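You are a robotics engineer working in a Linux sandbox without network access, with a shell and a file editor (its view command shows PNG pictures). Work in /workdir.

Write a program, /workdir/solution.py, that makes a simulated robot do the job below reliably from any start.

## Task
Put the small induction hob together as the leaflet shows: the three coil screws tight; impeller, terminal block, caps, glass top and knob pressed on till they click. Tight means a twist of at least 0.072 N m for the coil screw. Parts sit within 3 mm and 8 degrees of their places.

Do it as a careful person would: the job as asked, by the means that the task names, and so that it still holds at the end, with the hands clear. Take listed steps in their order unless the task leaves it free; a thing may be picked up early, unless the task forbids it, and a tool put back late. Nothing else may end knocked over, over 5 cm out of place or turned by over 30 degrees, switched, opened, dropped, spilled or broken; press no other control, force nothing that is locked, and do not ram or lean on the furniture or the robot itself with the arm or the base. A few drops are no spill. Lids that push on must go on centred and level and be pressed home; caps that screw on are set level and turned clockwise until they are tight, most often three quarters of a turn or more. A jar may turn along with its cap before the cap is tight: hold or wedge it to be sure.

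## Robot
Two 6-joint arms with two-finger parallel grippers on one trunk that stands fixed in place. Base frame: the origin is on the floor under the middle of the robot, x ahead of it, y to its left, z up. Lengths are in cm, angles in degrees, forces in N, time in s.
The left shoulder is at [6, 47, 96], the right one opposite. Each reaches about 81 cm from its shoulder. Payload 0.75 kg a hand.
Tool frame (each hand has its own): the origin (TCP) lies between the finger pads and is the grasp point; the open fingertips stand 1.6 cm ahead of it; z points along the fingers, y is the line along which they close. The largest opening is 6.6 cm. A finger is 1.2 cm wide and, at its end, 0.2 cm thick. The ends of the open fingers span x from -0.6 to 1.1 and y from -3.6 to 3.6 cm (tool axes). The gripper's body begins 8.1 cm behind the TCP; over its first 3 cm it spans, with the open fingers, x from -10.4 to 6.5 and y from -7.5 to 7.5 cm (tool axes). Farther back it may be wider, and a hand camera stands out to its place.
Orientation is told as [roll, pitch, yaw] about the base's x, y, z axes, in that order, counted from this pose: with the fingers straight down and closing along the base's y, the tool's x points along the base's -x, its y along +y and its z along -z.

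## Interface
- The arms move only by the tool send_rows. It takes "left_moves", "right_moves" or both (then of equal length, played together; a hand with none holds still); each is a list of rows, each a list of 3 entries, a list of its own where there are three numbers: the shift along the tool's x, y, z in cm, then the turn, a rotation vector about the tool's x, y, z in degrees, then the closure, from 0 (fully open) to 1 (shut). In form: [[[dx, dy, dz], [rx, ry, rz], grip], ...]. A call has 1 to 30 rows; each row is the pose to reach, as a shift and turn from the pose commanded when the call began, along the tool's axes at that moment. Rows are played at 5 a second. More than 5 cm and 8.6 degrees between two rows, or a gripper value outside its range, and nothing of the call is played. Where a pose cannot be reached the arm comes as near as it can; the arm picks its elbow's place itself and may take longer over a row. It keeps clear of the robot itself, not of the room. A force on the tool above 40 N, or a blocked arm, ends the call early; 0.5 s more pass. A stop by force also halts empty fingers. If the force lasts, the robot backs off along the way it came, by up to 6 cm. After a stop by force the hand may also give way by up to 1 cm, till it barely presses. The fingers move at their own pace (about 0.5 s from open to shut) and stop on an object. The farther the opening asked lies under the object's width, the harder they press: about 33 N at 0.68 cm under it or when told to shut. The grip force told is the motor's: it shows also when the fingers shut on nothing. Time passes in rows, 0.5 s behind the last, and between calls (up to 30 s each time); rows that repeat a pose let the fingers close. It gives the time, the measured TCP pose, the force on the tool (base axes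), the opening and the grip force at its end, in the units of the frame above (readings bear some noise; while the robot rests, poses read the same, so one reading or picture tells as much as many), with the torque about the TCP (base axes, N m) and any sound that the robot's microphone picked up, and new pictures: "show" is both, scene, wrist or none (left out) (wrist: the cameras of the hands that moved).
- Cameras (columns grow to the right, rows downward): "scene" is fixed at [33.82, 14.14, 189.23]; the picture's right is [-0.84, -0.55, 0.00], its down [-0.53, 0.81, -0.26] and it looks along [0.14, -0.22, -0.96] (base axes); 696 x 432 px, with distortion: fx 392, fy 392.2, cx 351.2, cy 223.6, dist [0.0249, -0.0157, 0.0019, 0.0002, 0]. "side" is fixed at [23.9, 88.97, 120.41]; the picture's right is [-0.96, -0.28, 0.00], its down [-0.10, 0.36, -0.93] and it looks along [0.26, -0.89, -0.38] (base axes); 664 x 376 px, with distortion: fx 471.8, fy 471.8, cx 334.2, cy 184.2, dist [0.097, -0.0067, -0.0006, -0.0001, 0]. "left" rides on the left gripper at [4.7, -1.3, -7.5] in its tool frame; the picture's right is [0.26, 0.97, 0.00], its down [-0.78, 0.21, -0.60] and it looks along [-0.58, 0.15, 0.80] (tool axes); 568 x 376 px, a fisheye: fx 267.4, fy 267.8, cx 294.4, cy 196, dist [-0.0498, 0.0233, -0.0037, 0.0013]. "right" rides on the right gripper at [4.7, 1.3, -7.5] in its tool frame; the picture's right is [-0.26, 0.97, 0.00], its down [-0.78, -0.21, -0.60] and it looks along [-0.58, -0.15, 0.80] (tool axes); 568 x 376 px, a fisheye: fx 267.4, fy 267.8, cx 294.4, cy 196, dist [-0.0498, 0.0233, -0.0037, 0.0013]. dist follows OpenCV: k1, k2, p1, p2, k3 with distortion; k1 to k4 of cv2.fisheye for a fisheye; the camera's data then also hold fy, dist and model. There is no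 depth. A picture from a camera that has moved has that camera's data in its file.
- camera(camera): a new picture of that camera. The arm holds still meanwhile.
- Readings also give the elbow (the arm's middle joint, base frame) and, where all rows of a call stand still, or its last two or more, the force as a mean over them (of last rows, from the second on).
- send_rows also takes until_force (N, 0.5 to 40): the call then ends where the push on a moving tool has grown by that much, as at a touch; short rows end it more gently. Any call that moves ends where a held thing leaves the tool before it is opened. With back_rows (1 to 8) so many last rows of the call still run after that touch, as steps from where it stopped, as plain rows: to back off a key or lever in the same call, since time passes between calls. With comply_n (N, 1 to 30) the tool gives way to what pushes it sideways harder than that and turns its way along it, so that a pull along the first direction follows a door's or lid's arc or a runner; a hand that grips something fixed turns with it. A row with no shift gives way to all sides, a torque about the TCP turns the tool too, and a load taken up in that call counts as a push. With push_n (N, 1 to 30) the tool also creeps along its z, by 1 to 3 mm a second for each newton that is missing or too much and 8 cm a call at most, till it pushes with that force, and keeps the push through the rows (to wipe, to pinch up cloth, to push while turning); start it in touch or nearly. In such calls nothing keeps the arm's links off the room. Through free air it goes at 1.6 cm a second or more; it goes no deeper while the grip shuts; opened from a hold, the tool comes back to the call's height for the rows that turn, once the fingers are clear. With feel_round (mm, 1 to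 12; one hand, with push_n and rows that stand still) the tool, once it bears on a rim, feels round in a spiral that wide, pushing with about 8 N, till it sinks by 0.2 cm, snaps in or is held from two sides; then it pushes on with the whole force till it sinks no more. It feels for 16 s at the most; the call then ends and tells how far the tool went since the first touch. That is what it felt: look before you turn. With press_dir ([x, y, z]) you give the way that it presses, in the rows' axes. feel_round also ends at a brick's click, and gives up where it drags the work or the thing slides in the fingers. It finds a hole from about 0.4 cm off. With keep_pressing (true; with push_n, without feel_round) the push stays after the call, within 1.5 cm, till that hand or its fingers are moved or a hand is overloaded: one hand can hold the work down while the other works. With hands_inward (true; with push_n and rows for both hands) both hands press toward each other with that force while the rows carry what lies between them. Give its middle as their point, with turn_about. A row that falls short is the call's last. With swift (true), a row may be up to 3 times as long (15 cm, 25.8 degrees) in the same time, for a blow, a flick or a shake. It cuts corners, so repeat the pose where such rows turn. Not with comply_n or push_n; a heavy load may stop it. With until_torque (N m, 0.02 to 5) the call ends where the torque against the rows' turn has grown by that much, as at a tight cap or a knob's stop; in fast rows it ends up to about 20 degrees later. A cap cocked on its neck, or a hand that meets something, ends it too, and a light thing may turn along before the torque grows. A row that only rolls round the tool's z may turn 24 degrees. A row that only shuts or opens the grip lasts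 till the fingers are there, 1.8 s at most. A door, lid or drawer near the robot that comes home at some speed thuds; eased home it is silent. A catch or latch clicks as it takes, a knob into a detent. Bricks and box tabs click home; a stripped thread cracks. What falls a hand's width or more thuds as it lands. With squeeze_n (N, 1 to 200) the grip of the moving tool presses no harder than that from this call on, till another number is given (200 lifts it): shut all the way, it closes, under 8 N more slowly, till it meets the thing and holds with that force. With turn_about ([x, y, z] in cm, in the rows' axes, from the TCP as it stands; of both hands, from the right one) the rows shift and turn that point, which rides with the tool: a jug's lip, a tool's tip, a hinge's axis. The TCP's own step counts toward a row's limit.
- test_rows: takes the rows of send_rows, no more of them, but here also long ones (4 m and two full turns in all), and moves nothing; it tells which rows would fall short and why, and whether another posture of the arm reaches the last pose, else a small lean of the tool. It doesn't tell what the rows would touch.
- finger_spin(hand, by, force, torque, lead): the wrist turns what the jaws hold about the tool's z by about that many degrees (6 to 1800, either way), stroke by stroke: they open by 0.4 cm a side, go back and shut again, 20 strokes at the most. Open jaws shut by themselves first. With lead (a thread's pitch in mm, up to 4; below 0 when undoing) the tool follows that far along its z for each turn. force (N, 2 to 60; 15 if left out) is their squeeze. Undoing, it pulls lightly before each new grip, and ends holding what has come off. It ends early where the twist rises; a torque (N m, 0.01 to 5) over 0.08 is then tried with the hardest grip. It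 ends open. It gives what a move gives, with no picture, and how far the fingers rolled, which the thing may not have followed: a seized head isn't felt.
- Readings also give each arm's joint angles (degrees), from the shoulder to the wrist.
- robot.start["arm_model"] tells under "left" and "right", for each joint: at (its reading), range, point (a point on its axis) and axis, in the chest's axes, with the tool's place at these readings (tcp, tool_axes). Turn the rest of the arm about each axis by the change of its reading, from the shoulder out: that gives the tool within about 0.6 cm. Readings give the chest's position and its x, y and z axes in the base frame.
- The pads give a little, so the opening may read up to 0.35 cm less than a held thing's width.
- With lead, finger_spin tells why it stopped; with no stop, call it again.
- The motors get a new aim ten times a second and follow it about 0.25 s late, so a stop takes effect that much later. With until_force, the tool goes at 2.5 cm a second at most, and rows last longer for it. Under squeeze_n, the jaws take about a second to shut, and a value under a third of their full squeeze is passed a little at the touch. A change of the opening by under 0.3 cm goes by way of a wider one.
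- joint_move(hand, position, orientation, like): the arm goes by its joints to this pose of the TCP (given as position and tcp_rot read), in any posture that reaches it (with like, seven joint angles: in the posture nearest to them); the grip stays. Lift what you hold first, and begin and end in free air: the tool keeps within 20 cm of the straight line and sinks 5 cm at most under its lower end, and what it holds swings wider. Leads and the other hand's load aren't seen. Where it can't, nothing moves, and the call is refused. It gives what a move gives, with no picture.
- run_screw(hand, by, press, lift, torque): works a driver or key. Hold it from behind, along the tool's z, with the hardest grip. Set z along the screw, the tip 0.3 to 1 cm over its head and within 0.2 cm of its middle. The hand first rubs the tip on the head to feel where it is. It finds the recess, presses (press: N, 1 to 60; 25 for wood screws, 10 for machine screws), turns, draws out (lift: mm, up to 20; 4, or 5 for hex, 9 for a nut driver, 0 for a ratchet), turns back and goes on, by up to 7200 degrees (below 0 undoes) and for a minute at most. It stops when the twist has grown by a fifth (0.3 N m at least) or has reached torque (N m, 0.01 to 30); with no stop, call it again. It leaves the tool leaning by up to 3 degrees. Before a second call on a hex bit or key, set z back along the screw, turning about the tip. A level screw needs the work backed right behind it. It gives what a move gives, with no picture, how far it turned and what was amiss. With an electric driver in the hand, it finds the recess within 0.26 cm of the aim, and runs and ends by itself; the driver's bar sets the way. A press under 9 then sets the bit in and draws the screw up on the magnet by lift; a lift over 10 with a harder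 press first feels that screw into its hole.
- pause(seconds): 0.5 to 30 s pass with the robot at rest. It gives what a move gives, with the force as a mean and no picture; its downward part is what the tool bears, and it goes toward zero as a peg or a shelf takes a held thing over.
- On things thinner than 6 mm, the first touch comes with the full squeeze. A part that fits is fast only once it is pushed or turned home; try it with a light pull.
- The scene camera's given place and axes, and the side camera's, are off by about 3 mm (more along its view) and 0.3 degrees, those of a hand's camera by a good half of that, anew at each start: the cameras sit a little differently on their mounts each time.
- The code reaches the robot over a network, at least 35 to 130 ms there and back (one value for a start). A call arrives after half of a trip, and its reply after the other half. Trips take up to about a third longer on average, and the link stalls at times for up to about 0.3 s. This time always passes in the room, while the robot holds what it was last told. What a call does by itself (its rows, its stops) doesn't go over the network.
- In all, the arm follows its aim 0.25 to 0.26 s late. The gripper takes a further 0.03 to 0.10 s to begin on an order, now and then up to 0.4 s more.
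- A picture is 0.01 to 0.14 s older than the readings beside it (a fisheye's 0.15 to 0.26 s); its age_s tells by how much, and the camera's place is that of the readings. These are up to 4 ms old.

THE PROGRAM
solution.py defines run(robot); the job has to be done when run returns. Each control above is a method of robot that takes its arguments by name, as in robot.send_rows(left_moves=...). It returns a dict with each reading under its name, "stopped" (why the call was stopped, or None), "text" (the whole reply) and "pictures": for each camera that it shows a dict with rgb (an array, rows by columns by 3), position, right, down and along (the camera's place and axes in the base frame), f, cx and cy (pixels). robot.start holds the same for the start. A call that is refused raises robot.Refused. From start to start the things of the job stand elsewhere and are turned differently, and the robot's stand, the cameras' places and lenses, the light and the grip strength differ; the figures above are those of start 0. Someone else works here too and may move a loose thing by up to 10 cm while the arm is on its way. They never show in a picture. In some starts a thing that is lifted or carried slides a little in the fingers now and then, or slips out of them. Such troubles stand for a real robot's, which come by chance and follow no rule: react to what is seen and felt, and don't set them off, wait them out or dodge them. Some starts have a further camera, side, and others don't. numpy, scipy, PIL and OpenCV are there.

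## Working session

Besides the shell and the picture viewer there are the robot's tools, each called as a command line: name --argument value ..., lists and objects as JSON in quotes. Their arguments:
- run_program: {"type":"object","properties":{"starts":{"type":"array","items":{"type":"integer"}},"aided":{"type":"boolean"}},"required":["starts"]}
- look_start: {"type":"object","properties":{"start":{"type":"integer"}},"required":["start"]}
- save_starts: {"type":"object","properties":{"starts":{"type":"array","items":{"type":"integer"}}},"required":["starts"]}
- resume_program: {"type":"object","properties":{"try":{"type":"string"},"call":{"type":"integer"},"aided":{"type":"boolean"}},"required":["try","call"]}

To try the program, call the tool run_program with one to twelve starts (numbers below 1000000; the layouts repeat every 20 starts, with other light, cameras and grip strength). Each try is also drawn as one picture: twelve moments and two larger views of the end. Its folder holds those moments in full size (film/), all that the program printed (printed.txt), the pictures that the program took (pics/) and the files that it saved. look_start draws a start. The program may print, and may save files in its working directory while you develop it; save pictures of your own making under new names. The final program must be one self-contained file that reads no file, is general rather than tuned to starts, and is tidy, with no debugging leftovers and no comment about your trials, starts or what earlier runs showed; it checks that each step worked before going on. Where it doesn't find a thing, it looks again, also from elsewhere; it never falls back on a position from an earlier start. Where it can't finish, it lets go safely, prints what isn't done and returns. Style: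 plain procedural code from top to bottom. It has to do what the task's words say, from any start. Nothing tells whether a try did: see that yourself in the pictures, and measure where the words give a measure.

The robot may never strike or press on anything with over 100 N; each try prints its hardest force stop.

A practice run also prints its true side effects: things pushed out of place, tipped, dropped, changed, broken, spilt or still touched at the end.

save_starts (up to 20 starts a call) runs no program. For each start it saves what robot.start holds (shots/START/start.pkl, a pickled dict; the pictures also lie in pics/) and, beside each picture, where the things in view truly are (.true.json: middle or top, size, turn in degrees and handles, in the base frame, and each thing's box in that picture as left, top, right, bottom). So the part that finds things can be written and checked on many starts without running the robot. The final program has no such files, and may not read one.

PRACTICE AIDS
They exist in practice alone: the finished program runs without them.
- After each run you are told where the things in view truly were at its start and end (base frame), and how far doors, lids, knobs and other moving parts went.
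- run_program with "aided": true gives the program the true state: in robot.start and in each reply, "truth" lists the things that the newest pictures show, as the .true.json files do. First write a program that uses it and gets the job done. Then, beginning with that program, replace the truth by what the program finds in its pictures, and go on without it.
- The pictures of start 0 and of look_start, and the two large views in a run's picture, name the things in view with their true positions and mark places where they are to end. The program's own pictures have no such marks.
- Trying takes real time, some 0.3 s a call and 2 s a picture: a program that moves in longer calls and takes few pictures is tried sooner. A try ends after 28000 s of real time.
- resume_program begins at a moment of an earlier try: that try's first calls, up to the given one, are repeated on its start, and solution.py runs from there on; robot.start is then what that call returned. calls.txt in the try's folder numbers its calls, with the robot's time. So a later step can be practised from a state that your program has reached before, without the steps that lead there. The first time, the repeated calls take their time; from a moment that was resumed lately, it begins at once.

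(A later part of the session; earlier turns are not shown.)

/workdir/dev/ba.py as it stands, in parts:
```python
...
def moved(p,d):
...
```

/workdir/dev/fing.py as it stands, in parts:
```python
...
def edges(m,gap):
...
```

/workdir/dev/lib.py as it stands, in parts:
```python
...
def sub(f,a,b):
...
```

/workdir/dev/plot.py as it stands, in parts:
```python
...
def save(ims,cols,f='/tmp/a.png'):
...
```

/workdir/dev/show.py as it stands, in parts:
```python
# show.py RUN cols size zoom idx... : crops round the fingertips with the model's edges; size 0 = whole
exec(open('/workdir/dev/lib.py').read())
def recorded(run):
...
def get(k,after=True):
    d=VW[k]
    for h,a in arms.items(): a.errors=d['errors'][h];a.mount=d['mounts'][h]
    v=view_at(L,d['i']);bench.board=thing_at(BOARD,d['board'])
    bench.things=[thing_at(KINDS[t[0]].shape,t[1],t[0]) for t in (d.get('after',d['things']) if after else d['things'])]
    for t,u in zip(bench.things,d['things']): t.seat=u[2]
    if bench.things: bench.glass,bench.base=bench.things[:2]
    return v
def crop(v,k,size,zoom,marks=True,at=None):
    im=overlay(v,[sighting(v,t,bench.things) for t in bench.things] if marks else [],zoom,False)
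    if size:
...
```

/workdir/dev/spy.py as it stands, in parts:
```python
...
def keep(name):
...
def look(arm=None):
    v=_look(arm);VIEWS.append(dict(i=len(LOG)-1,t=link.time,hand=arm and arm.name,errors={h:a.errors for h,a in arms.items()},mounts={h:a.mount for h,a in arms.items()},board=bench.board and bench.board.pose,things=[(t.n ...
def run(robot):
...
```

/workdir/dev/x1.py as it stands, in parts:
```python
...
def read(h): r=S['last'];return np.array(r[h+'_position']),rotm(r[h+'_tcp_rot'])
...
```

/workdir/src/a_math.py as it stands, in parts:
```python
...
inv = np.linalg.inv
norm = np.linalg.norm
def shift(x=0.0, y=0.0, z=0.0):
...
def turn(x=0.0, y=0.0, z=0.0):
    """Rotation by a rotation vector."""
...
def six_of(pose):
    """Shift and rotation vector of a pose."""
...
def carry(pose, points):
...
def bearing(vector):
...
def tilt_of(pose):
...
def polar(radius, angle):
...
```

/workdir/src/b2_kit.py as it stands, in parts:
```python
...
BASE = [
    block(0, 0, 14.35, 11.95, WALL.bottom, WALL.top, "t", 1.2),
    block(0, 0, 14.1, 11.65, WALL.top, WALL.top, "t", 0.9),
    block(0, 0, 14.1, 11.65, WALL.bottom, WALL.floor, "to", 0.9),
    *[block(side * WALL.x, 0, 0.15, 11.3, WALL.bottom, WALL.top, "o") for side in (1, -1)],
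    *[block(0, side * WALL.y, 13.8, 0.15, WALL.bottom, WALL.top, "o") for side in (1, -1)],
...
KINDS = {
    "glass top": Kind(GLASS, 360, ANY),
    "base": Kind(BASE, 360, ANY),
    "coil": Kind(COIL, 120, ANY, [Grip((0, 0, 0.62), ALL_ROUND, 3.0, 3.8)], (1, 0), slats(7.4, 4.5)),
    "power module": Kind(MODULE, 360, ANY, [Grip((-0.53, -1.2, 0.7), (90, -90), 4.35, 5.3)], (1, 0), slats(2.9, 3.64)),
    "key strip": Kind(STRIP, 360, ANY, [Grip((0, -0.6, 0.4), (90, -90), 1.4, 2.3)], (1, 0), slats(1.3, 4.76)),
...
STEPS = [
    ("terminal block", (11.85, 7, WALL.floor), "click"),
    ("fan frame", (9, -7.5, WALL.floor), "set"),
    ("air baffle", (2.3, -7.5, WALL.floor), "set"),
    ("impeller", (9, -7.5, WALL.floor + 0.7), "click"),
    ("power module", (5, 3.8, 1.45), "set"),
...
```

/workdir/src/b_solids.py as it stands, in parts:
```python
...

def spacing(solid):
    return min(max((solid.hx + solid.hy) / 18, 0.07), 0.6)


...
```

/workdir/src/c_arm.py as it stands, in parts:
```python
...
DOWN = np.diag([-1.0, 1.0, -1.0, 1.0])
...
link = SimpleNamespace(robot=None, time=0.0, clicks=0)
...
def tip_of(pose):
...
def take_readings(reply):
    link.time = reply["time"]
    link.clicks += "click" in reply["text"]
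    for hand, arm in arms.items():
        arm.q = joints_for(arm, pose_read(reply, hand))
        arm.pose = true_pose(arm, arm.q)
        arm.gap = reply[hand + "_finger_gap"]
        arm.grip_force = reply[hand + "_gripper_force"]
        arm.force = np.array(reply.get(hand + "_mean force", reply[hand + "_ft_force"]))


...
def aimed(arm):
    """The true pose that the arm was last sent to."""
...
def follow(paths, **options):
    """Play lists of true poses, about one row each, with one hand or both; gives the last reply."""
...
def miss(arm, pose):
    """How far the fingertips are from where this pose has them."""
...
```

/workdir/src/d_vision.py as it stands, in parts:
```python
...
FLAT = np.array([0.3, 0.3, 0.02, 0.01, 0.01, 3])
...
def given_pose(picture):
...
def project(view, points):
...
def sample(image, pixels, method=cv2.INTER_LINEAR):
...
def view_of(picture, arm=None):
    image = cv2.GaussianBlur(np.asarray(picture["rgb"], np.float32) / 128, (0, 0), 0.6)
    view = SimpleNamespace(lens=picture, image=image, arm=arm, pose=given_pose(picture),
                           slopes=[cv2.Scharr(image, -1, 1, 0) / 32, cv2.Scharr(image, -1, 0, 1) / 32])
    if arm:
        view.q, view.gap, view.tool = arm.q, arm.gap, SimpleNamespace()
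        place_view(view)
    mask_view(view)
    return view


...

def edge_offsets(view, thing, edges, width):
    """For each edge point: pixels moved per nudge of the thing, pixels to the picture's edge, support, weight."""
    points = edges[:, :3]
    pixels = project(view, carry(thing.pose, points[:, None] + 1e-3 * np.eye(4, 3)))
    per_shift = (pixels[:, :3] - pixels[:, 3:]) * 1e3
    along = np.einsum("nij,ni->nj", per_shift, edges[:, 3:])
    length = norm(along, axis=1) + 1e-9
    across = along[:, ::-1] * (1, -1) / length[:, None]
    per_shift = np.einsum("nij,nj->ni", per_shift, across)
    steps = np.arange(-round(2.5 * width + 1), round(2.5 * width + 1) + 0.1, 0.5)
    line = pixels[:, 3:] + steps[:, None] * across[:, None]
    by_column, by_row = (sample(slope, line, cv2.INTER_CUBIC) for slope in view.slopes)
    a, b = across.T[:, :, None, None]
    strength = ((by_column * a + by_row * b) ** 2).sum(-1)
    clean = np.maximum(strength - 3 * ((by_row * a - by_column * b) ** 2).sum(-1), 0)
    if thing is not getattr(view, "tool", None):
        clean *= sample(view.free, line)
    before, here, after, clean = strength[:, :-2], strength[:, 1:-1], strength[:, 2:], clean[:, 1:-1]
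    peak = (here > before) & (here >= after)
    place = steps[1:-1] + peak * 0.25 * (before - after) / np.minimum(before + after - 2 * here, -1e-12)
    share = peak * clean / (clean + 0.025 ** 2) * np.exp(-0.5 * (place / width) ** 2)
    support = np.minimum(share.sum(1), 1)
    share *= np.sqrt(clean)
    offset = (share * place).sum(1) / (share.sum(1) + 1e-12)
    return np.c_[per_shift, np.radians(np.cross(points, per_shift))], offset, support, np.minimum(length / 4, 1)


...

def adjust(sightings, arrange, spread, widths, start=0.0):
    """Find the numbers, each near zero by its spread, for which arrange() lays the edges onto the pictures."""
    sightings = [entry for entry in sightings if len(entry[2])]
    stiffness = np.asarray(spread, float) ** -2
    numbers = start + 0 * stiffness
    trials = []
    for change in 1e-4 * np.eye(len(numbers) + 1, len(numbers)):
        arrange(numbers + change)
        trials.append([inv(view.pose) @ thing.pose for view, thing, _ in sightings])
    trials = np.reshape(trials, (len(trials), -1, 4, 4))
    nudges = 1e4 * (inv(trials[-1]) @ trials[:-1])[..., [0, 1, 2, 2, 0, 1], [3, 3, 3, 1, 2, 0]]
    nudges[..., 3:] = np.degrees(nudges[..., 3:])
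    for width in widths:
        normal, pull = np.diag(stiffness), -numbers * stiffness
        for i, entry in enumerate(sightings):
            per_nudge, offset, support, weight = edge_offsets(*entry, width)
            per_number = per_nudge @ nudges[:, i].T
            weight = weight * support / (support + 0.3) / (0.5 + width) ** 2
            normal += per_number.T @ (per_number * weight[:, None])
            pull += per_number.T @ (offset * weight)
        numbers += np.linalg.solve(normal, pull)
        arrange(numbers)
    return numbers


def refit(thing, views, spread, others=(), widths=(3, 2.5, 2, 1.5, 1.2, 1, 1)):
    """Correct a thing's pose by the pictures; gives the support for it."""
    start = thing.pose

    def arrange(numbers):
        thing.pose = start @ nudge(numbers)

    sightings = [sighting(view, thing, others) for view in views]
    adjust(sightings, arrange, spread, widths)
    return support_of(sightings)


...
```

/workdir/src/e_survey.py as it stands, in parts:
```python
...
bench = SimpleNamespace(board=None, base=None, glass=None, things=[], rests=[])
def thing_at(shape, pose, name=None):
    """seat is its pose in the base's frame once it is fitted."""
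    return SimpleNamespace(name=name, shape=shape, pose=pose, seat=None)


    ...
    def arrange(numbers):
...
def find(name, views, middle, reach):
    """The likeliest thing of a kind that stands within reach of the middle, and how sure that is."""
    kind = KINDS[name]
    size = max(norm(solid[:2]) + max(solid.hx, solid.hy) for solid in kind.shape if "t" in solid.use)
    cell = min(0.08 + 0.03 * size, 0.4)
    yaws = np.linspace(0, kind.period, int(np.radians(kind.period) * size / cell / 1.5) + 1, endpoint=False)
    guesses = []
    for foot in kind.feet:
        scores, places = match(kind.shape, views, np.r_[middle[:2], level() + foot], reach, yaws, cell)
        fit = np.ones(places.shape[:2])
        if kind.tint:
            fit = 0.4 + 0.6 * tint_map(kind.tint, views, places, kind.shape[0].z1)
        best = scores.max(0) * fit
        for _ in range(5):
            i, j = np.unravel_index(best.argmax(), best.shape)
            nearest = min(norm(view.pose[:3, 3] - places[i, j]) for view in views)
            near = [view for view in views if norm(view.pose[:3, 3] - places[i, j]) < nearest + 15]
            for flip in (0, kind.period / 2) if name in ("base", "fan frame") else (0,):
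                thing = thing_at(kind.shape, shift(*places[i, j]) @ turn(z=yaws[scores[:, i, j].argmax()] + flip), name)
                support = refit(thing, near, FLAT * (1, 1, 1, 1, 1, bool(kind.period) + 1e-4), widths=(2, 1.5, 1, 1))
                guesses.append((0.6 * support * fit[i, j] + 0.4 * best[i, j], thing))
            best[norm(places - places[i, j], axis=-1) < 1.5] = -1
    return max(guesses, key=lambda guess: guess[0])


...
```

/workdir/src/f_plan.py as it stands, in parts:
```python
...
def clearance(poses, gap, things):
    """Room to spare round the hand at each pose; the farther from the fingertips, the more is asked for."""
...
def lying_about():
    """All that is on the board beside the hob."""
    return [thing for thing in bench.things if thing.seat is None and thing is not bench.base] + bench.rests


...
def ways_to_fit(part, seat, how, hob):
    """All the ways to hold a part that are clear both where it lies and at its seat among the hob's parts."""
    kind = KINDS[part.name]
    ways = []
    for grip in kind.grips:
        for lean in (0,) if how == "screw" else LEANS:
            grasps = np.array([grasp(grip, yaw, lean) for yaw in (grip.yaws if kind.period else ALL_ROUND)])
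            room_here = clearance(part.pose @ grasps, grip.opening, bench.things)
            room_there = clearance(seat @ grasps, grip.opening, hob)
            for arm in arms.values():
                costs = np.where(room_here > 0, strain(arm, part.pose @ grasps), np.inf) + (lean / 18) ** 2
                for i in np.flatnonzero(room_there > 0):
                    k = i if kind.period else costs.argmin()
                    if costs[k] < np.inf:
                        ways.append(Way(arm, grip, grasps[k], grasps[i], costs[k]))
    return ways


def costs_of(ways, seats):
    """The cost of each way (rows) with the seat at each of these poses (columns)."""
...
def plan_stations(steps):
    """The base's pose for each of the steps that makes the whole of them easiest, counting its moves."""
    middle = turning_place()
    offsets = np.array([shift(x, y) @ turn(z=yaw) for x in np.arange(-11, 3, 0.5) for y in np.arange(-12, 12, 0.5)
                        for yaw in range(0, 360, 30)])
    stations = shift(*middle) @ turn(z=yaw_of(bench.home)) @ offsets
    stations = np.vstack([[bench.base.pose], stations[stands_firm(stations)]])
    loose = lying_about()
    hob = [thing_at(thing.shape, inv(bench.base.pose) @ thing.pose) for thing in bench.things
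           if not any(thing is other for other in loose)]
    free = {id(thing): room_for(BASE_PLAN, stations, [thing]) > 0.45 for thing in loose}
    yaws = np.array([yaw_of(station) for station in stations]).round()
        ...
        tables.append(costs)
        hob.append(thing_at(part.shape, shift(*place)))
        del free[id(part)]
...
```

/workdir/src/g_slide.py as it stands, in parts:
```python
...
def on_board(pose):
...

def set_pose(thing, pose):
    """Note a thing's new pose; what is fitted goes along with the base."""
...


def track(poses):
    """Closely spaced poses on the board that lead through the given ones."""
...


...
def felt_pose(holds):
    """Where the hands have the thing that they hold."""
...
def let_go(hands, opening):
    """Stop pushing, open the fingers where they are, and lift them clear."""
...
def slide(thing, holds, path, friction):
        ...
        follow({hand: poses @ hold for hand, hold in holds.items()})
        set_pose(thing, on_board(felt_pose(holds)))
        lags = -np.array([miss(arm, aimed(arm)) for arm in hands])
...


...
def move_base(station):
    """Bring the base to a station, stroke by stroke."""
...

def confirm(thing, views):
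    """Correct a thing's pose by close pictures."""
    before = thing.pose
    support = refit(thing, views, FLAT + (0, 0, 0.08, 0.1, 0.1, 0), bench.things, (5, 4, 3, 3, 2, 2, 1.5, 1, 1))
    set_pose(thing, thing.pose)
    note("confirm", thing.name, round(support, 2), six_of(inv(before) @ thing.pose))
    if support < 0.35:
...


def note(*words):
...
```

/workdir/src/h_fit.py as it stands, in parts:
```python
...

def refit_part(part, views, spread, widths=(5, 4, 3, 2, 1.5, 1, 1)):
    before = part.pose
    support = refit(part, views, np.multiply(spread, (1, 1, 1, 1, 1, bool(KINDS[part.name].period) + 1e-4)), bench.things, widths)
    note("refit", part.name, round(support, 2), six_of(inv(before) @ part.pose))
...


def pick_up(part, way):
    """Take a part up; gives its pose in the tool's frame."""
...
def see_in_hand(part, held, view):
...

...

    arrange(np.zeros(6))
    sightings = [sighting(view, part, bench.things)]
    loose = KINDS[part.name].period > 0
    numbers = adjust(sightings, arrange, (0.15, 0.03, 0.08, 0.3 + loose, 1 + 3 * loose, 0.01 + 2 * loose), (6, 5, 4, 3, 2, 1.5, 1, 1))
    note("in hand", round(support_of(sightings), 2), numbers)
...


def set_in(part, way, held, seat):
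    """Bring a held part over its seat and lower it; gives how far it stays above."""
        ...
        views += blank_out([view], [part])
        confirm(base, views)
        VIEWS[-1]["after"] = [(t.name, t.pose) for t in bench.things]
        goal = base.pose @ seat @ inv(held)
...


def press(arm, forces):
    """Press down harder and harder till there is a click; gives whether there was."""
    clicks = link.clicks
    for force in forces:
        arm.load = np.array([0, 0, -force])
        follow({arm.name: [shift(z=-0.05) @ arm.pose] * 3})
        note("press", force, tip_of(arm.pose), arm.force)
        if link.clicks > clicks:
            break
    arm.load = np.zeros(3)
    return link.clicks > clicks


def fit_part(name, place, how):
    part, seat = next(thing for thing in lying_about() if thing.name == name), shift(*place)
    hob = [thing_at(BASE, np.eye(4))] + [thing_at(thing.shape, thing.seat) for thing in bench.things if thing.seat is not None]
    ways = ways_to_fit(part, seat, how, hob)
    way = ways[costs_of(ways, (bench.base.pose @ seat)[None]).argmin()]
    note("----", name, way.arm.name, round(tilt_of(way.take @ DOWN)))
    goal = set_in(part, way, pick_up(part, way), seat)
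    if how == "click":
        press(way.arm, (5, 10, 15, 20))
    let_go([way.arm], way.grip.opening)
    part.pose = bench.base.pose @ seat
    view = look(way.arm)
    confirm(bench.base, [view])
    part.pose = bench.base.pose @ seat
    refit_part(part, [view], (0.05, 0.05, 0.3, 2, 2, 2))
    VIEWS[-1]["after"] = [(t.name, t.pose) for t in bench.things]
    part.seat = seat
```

View /workdir/start0/pics/000_scene.png

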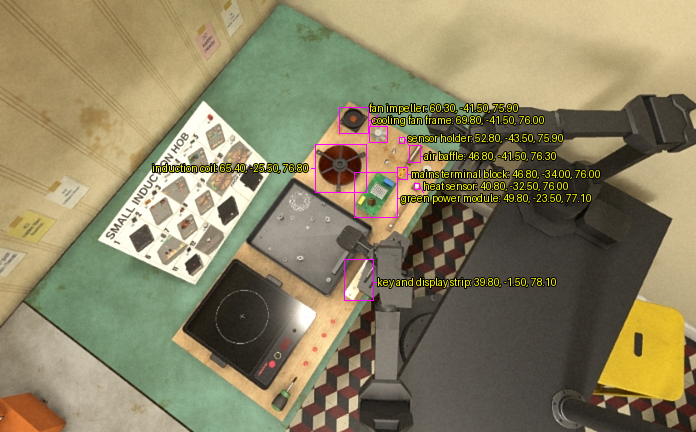

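View /tmp/a.png

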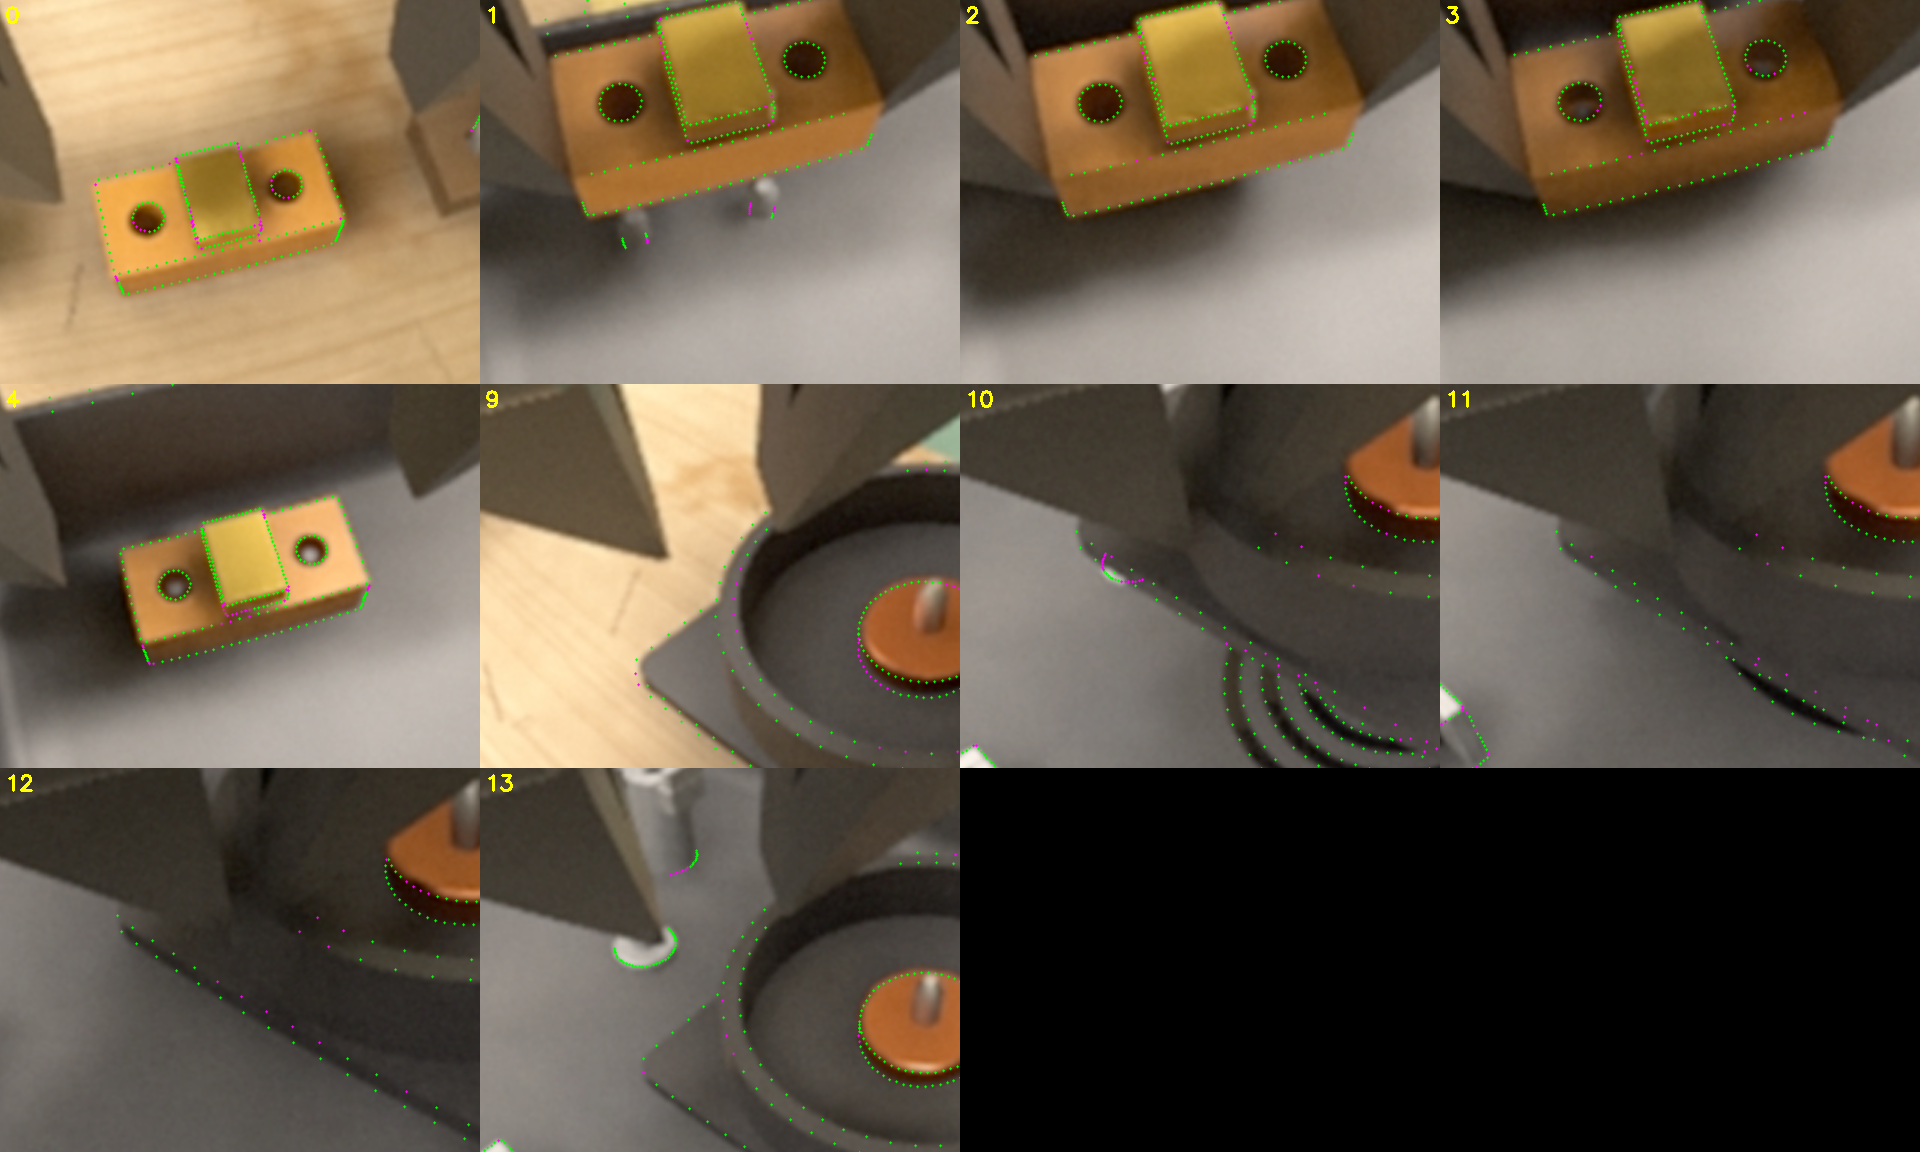

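```bash
cd /workdir && python dev/show.py 021 4 200 2 14 15 17 18 19n 20n 22n 23 && echo ok; cat dev/shapefit.py
```

```text
ok
# joint fit of camera poses and solids' sizes. scenes: list of (view, things); kinds: name -> shape list (changed in place)
def tagged(view,thing,others):
    eye=carry(inv(thing.pose),view.pose[:3,3]);R=[]
    for i,so in enumerate(thing.shape):
        for k,l in enumerate('tbs'):
            if l in so.use:
                e=edges_of([so._replace(use=l)],eye);R.append(np.c_[e,np.full(len(e),3*i+k)])
    E=np.vstack(R);W=carry(thing.pose,E[:,:3])
    E=E[(sample(view.free,project(view,W[None]))[0]>.9)&(norm(W-view.pose[:3,3],axis=1)<42)];E=E[~hidden_by(thing.shape,E[:,:3],eye,-.03)]
    for o in others:
        if o is not thing: T=inv(o.pose)@thing.pose;E=E[~hidden_by(o.shape,carry(T,E[:,:3]),carry(T,eye),-.03)]
    return E
def shapefit(scenes,kinds,widths=(2.5,2,1.5,1.5,1.2,1,1,1),free=(),stiff=100.,show=None):
    off={};n=6*len(scenes)
    for k,s in kinds.items(): off[k]=n;n+=6*len(s)
    for w in widths:
        H=np.zeros((n,n));b=np.zeros(n);cnt={k:np.zeros((3*len(s),2)) for k,s in kinds.items()}
        for vi,(v,T) in enumerate(scenes):
            for t in T:
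                E=tagged(v,t,[o for o in T if len(o.shape)>6])
                if not len(E): continue
                J,r,sup,wt=edge_offsets(v,t,E[:,:6],w);idx=E[:,6].astype(int);np.add.at(cnt[t.name],idx,np.c_[sup*wt,wt])
                Jw=J[:,:3]@t.pose[:3,:3].T;A=np.zeros((len(E),6+6*len(t.shape)))
                A[:,:6]=-np.c_[Jw,np.radians(np.cross(carry(t.pose,E[:,:3])-v.pose[:3,3],Jw))]
                for i,so in enumerate(t.shape):
                    k=idx//3==i;sp=turn(z=so.yaw)[:2,:2];loc=(E[k,:2]-(so.x,so.y))@sp/(so.hx,so.hy);Jl=J[k,:2]@sp*loc
                    if so.hx==so.hy: Jl=np.c_[Jl.sum(1),0*Jl[:,0]]
                    A[k,6+6*i:12+6*i]=np.c_[J[k,:2],Jl,J[k,2]*(idx[k]%3==1),J[k,2]*(idx[k]%3==0)]
                ww=wt*sup/(sup+.3)/(.5+w)**2;c=np.r_[6*vi+np.arange(6),off[t.name]+np.arange(6*len(t.shape))]
                H[np.ix_(c,c)]+=A.T@(A*ww[:,None]);b[c]+=A.T@(ww*r)
        pr=np.r_[np.full(6*len(scenes),1.),np.full(n-6*len(scenes),stiff)]
        for k,s in kinds.items():
            for i,so in enumerate(s):
                if so.x==so.y==0 and k not in free: pr[off[k]+6*i:off[k]+6*i+2]=1e9
                if so.z0==0: pr[off[k]+6*i+4]=1e9
                if so.z1==0: pr[off[k]+6*i+5]=1e9
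        d=np.linalg.solve(H+np.diag(pr),b)
        for vi,(v,T) in enumerate(scenes): p=v.pose[:3,3].copy();v.pose=shift(*p)@nudge(d[6*vi:6*vi+6])@shift(*-p)@v.pose
        for k,s in kinds.items():
            for i,so in enumerate(s):
                e=d[off[k]+6*i:off[k]+6*i+6].round(4);hx=max(.03,so.hx+e[2]);hy=hx if so.hx==so.hy else max(.03,so.hy+e[3]);z1=so.z1+e[5]
                s[i]=so._replace(x=so.x+e[0],y=so.y+e[1],hx=hx,hy=hy,corner=hx if so.corner==so.hx else so.corner,z0=z1 if so.z0==so.z1 else so.z0+e[4],z1=z1)
    for k,s in kinds.items():
        if show and k not in show: continue
        print(k)
        for i,so in enumerate(s):
            if so.use!='o': print(f'  {i} {so.x:.2f} {so.y:.2f} h {so.hx:.2f}'+(f' {so.hy:.2f}' if so.hx!=so.hy else '')+' z'+(f' {so.z0:.2f}' if 'b' in so.use else '')+f' {so.z1:.2f}',' '.join(f'{l}{100*c[0]/c[1]:.0f}' for l,c in zip('tbs',cnt[k][3*i:3*i+3]) if c[1]))
```

View /tmp/a.png

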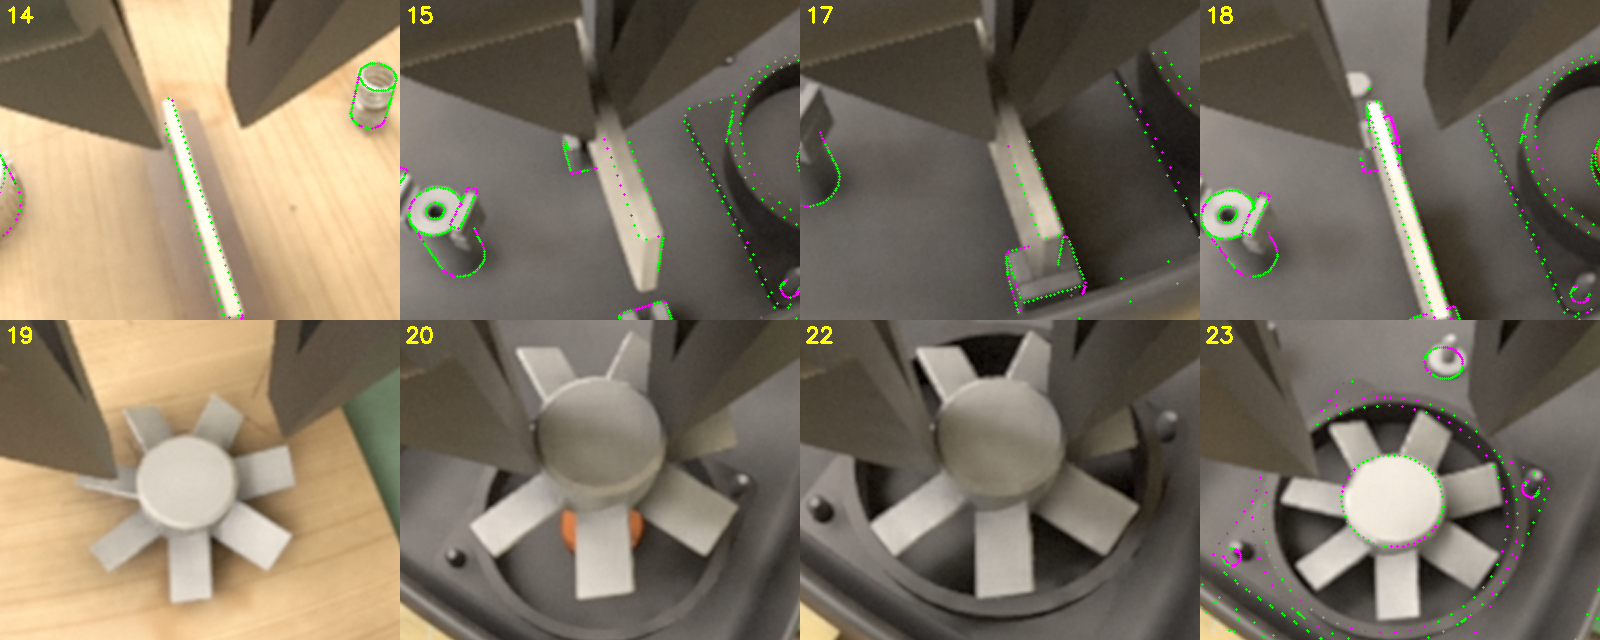

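```bash
cd /workdir && python dev/show.py 021 2 0 1 20 23 16 2 >/dev/null; cat > /tmp/t1.py <<'E'
exec(open('/workdir/dev/show.py').read())
recorded('021')
ims=[]
for k in (20,23):
    v=get(k);ims.append(crop(v,k,0,2)[40:-40,100:-100])
save(ims,2)
E
python /tmp/t1.py
```

```text
(no output)
```

View /tmp/a.png

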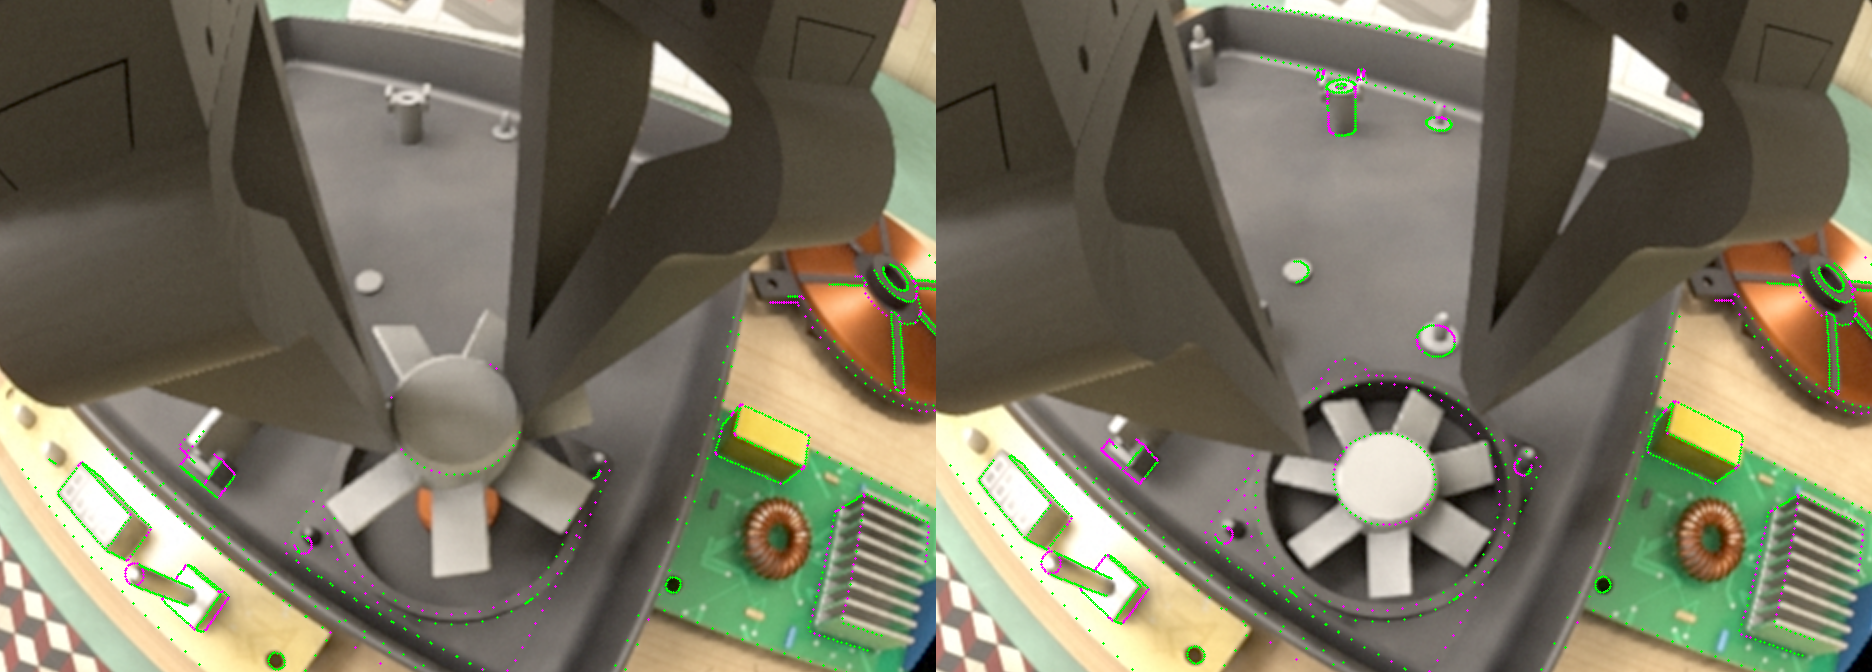

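```bash
cd /workdir && cp -r src /tmp/src_021 && cat > /tmp/ed.py <<'E'
exec(open('/workdir/dev/lib.py').read())
sub('d_vision.py','''    view = SimpleNamespace(lens=picture, image=image, arm=arm, pose=given_pose(picture),
                           slopes=[cv2.Scharr(image, -1, 1, 0) / 32, cv2.Scharr(image, -1, 0, 1) / 32])
''','''    slopes = cv2.Scharr(image, -1, 1, 0) / 32, cv2.Scharr(image, -1, 0, 1) / 32
    ridges = ((slopes[0] + 1j * slopes[1]) ** 2).sum(-1)
    ridges /= cv2.dilate(abs(ridges), np.ones((3, 3))) + 0.025 ** 2
    view = SimpleNamespace(lens=picture, image=image, arm=arm, pose=given_pose(picture), slopes=slopes,
                           ridges=np.dstack([ridges.real, ridges.imag]))
''')
s=open('src/d_vision.py').read()
a=s.index('def edge_offsets');b=s.index('    steps = np.arange(-round(2.5')
s=s[:a]+'''def edge_motion(view, thing, edges):
    """For each edge point: its pixel, how that moves per nudge of the thing, the way across the edge, and a weight."""
    points = edges[:, None, :3]
    pixels = project(view, carry(thing.pose, points + 1e-3 * np.eye(4, 3)))
    per_shift = (pixels[:, :3] - pixels[:, 3:]) * 1e3
    along = np.einsum("nij,ni->nj", per_shift, edges[:, 3:])
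    length = norm(along, axis=1) + 1e-9
    per_turn = np.radians(np.cross(points, per_shift.swapaxes(1, 2))).swapaxes(1, 2)
    return pixels[:, 3], np.hstack([per_shift, per_turn]), along[:, ::-1] * (1, -1) / length[:, None], np.minimum(length / 4, 1)


def edge_offsets(view, thing, edges, width):
    """For each edge point: pixels moved per nudge of the thing, pixels to the picture's edge, support, weight."""
    pixels, per_nudge, across, weight = edge_motion(view, thing, edges)
'''+s[b:]
s=s.replace('line = pixels[:, 3:] + steps','line = pixels[:, None] + steps')
s=s.replace('''    return np.c_[per_shift, np.radians(np.cross(points, per_shift))], offset, support, np.minimum(length / 4, 1)''','''    return np.einsum("nij,nj->ni", per_nudge, across), offset, support, weight''')
s=s.replace('''def adjust(sightings, arrange, spread, widths, start=0.0):''','''def rough_guess(sightings, nudges, stiffness):
    """The numbers that lay the edges best onto the pictures, by random trials that close in on the best ones."""
    terms, normal, total = [], 0.0, 1e-9
    for entry, per_number in zip(sightings, nudges.swapaxes(0, 1)):
        pixels, per_nudge, across, weight = edge_motion(*entry)
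        kept = np.diff(np.cumsum(weight).astype(int), prepend=-1) > 0
        motion = np.einsum("ki,nij->knj", per_number, per_nudge[kept]).reshape(len(stiffness), -1)
        terms.append((entry[0], pixels[kept], motion, polar(1, 2 * bearing(across[kept].T)).T.ravel()))
        normal, total = normal + motion @ motion.T, total + kept.sum()
    chance = np.random.default_rng(0)
    best = np.zeros((20, len(stiffness)))
    for blur in (1e3, 3, 2, 1.2, 0.7):
        scatter = chance.multivariate_normal(0 * stiffness, inv(np.diag(stiffness) / 2 + normal / total / blur ** 2), (60, 20))
        guesses = np.vstack([best[:1], *(best + scatter)])
        merit = -0.5 * guesses ** 2 @ stiffness
        for view, pixels, motion, ways in terms:
            found = sample(view.ridges * view.free[..., None], pixels + (guesses @ motion).reshape(len(guesses), -1, 2))
            merit += found.reshape(len(guesses), -1) @ ways
        best = guesses[np.argsort(-merit)[:20]]
    return best[0]


def adjust(sightings, arrange, spread, widths=(1.5, 1.2, 1, 1), start=None):''')
s=s.replace('''    numbers = start + 0 * stiffness
''','''    numbers = 0 * stiffness if start is None else start
''')
s=s.replace('''    nudges[..., 3:] = np.degrees(nudges[..., 3:])
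''','''    nudges[..., 3:] = np.degrees(nudges[..., 3:])
    if start is None:
        numbers = rough_guess(sightings, nudges, stiffness)
        arrange(numbers)
''')
s=s.replace('''def refit(thing, views, spread, others=(), widths=(3, 2.5, 2, 1.5, 1.2, 1, 1)):''','''def refit(thing, views, spread, others=()):''').replace("    adjust(sightings, arrange, spread, widths)\n    return support_of","    adjust(sightings, arrange, spread)\n    return support_of")
open('src/d_vision.py','w').write(s)
sub('e_survey.py',', widths=(2, 1.5, 1, 1))',')')
sub('b_solids.py','''def spacing(solid):''','''def moved(shape, x, y, z):
    return [solid._replace(x=solid.x + x, y=solid.y + y, z0=solid.z0 + z, z1=solid.z1 + z) for solid in shape]


def spacing(solid):''')
E
python /tmp/ed.py; cat > /tmp/t2.py <<'E'
exec(open('/workdir/dev/show.py').read())
recorded('021')
seats={s[0]:s[1] for s in STEPS[:4]}
for k,held in ((1,'terminal block'),(2,'terminal block'),(4,None),(10,'fan frame'),(11,'fan frame'),(13,None),(15,'air baffle'),(16,'air baffle'),(18,None),(20,'impeller'),(21,'impeller'),(22,'impeller'),(23,None)):
    v=get(k);b=bench.base
    fitted=[t for t in bench.things if t.name in seats and norm((inv(b.pose)@t.pose)[:3,3]-seats[t.name])<.5 and t.name!=held]
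    b.shape=BASE+sum([moved(t.shape,*seats[t.name]) for t in fitted],[])
    others=[t for t in bench.things if not any(t is f for f in fitted)]
    old=b.pose;b.pose=on_board(b.pose);t0=time.time()
    s=refit(b,[v],(.2,.2,.08,.15,.15,.7),others)
    print(k,len(fitted),round(s,2),six_of(b.pose),'old',six_of(old),round(time.time()-t0,2))
E
python /tmp/t2.py
```

```text
1 0 0.83 [ 55.89  -2.22  75.15   0.04  -0.29 179.3 ] old [ 55.89  -2.21  75.15   0.01  -0.17 179.28] 0.09
2 0 0.86 [ 55.9   -2.21  75.11   0.    -0.41 179.11] old [ 55.9   -2.22  75.13  -0.03  -0.43 179.19] 0.06
4 1 0.8 [ 55.86  -2.37  75.21   0.16   0.11 178.8 ] old [ 55.92  -2.24  75.14  -0.05  -0.49 179.35] 0.09
10 1 0.78 [ 53.37  -1.92  75.17   0.01  -0.07 -89.86] old [ 53.37  -1.92  75.18   0.    -0.03 -89.86] 0.04
11 1 0.61 [ 53.4   -1.97  75.15   0.06   0.01 -89.96] old [ 53.39  -1.96  75.17   0.07  -0.03 -89.96] 0.03
13 2 0.7 [ 53.45  -1.95  75.12  -0.05  -0.07 -90.12] old [ 53.42  -1.94  75.15   0.07  -0.01 -89.99] 0.06
15 2 0.7 [ 53.42  -1.97  75.15   0.22   0.06 -89.95] old [ 53.42  -1.97  75.15   0.24   0.08 -89.93] 0.07
16 2 0.67 [ 53.4   -1.99  75.1    0.09  -0.05 -89.96] old [ 53.41  -1.98  75.14   0.37   0.12 -89.89] 0.05
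18 3 0.69 [ 53.41  -1.98  75.14   0.31   0.2  -89.99] old [ 53.4   -1.96  75.16   0.45   0.13 -90.  ] 0.08
20 3 0.61 [ 53.41  -2.02  75.05  -0.04   0.06 -90.22] old [ 53.15  -1.91  75.18   0.44   0.15 -89.62] 0.05
21 3 0.64 [ 53.41  -2.03  75.07  -0.09   0.15 -90.08] old [ 53.13  -1.93  75.19   0.38   0.19 -89.7 ] 0.04
22 3 0.64 [ 53.43  -2.04  75.02   0.04   0.04 -90.12] old [ 53.13  -1.93  75.19   0.38   0.19 -89.7 ] 0.04
23 4 0.66 [ 53.43  -2.06  75.21   0.16   0.01 -89.88] old [ 53.26  -2.03  75.28   0.45   0.14 -90.38] 0.07
```

```bash
cd /workdir && cat > /tmp/ed.py <<'E'
exec(open('/workdir/dev/lib.py').read())
sub('c_arm.py','link.clicks += "click" in reply["text"]','link.clicks += "snap" in reply["text"]')
sub('e_survey.py','''    """seat is its pose in the base's frame once it is fitted."""
    return SimpleNamespace(name=name, shape=shape, pose=pose, seat=None)''','''    return SimpleNamespace(name=name, shape=shape, pose=pose)''')
sub('f_plan.py','if thing.seat is None and thing is not bench.base]','if thing is not bench.base]')
sub('f_plan.py','''    hob = [thing_at(thing.shape, inv(bench.base.pose) @ thing.pose) for thing in bench.things
           if not any(thing is other for other in loose)]
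''','''    hob = bench.base.shape
''')
sub('f_plan.py','hob.append(thing_at(part.shape, shift(*place)))','hob = hob + moved(part.shape, *place)')
sub('f_plan.py','clearance(seat @ grasps, grip.opening, hob)','clearance(seat @ grasps, grip.opening, [thing_at(hob, np.eye(4))])')
s=open('src/g_slide.py').read()
a=s.index('def set_pose');b=s.index('def track');s=s[:a]+s[b:]
s=s.replace('set_pose(thing, on_board(felt_pose(holds)))','thing.pose = on_board(felt_pose(holds))')
s=s.replace('''    support = refit(thing, views, FLAT + (0, 0, 0.08, 0.1, 0.1, 0), bench.things, (5, 4, 3, 3, 2, 2, 1.5, 1, 1))
    set_pose(thing, thing.pose)
    note("confirm", thing.name, round(support, 2), six_of(inv(before) @ thing.pose))''','''    thing.pose = on_board(thing.pose)
    support = refit(thing, views, (doubt, doubt, 0.06, 0.12, 0.12, 4 * doubt), bench.things)
    note("confirm", thing.name, round(support, 2), six_of(inv(on_board(before)) @ thing.pose))''').replace('def confirm(thing, views):','def confirm(thing, views, doubt=0.3):')
open('src/g_slide.py','w').write(s)
s=open('src/h_fit.py').read()
s=s.replace(', widths=(5, 4, 3, 2, 1.5, 1, 1)):','):').replace('bench.things, widths)','bench.things)').replace(', (6, 5, 4, 3, 2, 1.5, 1, 1))',')')
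s=s.replace('confirm(base, views)','confirm(base, views, 0.15)')
a=s.index('def press')
s=s[:a]+'''def press(arm, forces):
    """Press down harder and harder till there is a click; gives whether there was."""
    clicks = link.clicks
    for force in forces:
        if link.clicks == clicks:
            arm.load = np.array([0, 0, -force])
            aim = aimed(arm)
            follow({arm.name: [shift(z=min(miss(arm, aim)[2], 0) - 0.04) @ aim] * 2})
            note("press", force, tip_of(arm.pose), arm.force, link.clicks - clicks)
    arm.load = np.zeros(3)
    return link.clicks > clicks


def fit_part(name, place, how):
    part, seat = next(thing for thing in lying_about() if thing.name == name), shift(*place)
    ways = ways_to_fit(part, seat, how, bench.base.shape)
    way = ways[costs_of(ways, (bench.base.pose @ seat)[None]).argmin()]
    note("----", name, way.arm.name, round(tilt_of(way.take @ DOWN)))
    goal = set_in(part, way, pick_up(part, way), seat)
    press(way.arm, (5, 10, 14, 18) if how == "click" else (3,))
    note("seated", miss(way.arm, goal))
    let_go([way.arm], way.grip.opening)
    part.pose = bench.base.pose @ seat
    view = look(way.arm)
    confirm(bench.base, [view], 0.15)
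    part.pose = bench.base.pose @ seat
    refit_part(part, [view], (0.05, 0.05, 0.3, 2, 2, 2))
    mark()
    bench.things = [thing for thing in bench.things if thing is not part]
    bench.base.shape = bench.base.shape + moved(part.shape, *place)


'''
s=s.replace('VIEWS[-1]["after"] = [(t.name, t.pose) for t in bench.things]','mark()')
open('src/h_fit.py','w').write(s)
sub('/workdir/dev/spy.py',"things=[(t.name,t.pose,t.seat) for t in bench.things]));return v","things=[(t.name,t.pose) for t in bench.things],solids=bench.base and len(bench.base.shape)));return v\ndef mark(): VIEWS[-1]['after']=[(t.name,t.pose) for t in bench.things]")
sub('/workdir/dev/show.py',"    for t,u in zip(bench.things,d['things']): t.seat=u[2]\n","")
sub('/workdir/dev/show.py',"bench.things[:2]\n","bench.things[:2]\n    global DONE;DONE=min(22-len(bench.things),len(STEPS)) if bench.things else 0\n    if DONE: bench.base=next(t for t in bench.things if t.name=='base');bench.base.shape=BASE+sum([moved(KINDS[s[0]].shape,*s[1]) for s in STEPS[:DONE]],[])\n")
sub('b2_kit.py','WALL.floor + 0.7), "click"','WALL.floor + 0.8), "click"')
E
python /tmp/ed.py; cat > dev/x5.py <<'E'
RESUME='/workdir/runs/021_start18/state_end.pkl'
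def main():
    bench.things=[t for t in bench.things if t.seat is None]
    bench.base.shape=BASE+sum([moved(KINDS[s[0]].shape,*s[1]) for s in STEPS[:4]],[])
    bench.base.pose=on_board(shift(53.42,-2.02,0)@turn(z=-90))
    S=plan_stations(STEPS[4:])
    for i in range(4,13):
        move_base(S[i-4]);keep(f'at{i}');fit_part(*STEPS[i])
    keep('end')
E
./mk.sh x5
```

```text
1531 solution.py
```

resume_program --try "021_start18" --call 258 --aided true

```text
start 18: the program crashed; ended at 444 s after 29 calls; force stops 0; side effects: none; picture: runs/022_start18/film.png
truly, at the start (base frame, cm): cooling fan frame middle [69.8, -41.5, 76.0], turned -90.0 degrees; green power module middle [49.8, -23.5, 77.1], turned -90.0 degrees; key and display strip middle [39.8, -1.5, 78.1], turned -90.0 degrees; touch key spring middle [52.8, -34.5, 76.0], turned -90.0 degrees; touch key spring middle [52.8, -39.0, 76.0], turned -90.0 degrees; air baffle middle [46.8, -41.5, 76.3], turned -90.0 degrees; induction coil middle [65.4, -25.5, 76.8], turned -90.0 degrees; sensor holder middle [52.8, -43.5, 75.9], turned -90.0 degrees; heat sensor middle [40.8, -32.5, 76.0], turned -90.0 degrees; fan impeller middle [60.3, -41.5, 75.9], turned -90.0 degrees; red retaining cap middle [39.8, 15.0, 75.8], turned -90.0 degrees; red retaining cap middle [39.8, 19.4, 75.8], turned -90.0 degrees; red retaining cap middle [39.8, 23.8, 75.8], turned -90.0 degrees; red retaining cap middle [39.8, 28.2, 75.8], turned -90.0 degrees; mains terminal block middle [46.8, -34.0, 76.0], turned -90.0 degrees; coil screw middle [40.8, -17.5, 75.8], turned -90.0 degrees
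truly, at the end (base frame, cm): cooling fan frame middle [46.4, -11.1, 77.2], turned 180.0 degrees; green power module middle [57.7, -7.1, 77.7], turned 180.0 degrees; key and display strip middle [39.8, -1.5, 78.1], turned -90.0 degrees; touch key spring middle [52.8, -34.5, 76.0], turned -90.0 degrees; touch key spring middle [52.8, -39.0, 76.0], turned -90.0 degrees; air baffle middle [46.4, -4.4, 77.5], turned 180.0 degrees; induction coil middle [65.4, -25.5, 76.8], turned -90.0 degrees; sensor holder middle [52.8, -43.5, 75.9], turned -90.0 degrees; heat sensor middle [40.8, -32.5, 76.0], turned -90.0 degrees; fan impeller middle [46.4, -11.2, 77.9], turned -45.0 degrees; red retaining cap middle [39.8, 15.0, 75.8], turned -90.0 degrees; red retaining cap middle [39.8, 19.4, 75.8], turned -90.0 degrees; red retaining cap middle [39.8, 23.8, 75.8], turned -90.0 degrees; red retaining cap middle [39.8, 28.2, 75.8], turned -90.0 degrees; mains terminal block middle [60.8, -14.1, 77.3], turned -180.0 degrees; glass hob top middle [59.0, 36.4, 76.5], turned -89.0 degrees
state at4 call 258 t 400.3
state at5 call 287 t 443.7
Traceback (most recent call last):
  File "solution.py", line 1520, in run
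    main()
    ~~~~^^
  File "solution.py", line 1530, in main
    move_base(S[i-4]);keep(f'at{i}');fit_part(*STEPS[i])
                                     ~~~~~~~~^^^^^^^^^^^
  File "solution.py", line 1474, in fit_part
    way = ways[costs_of(ways, (bench.base.pose @ seat)[None]).argmin()]
          ~~~~^^^^^^^^^^^^^^^^^^^^^^^^^^^^^^^^^^^^^^^^^^^^^^^^^^^^^^^^^
IndexError: list index out of range
```

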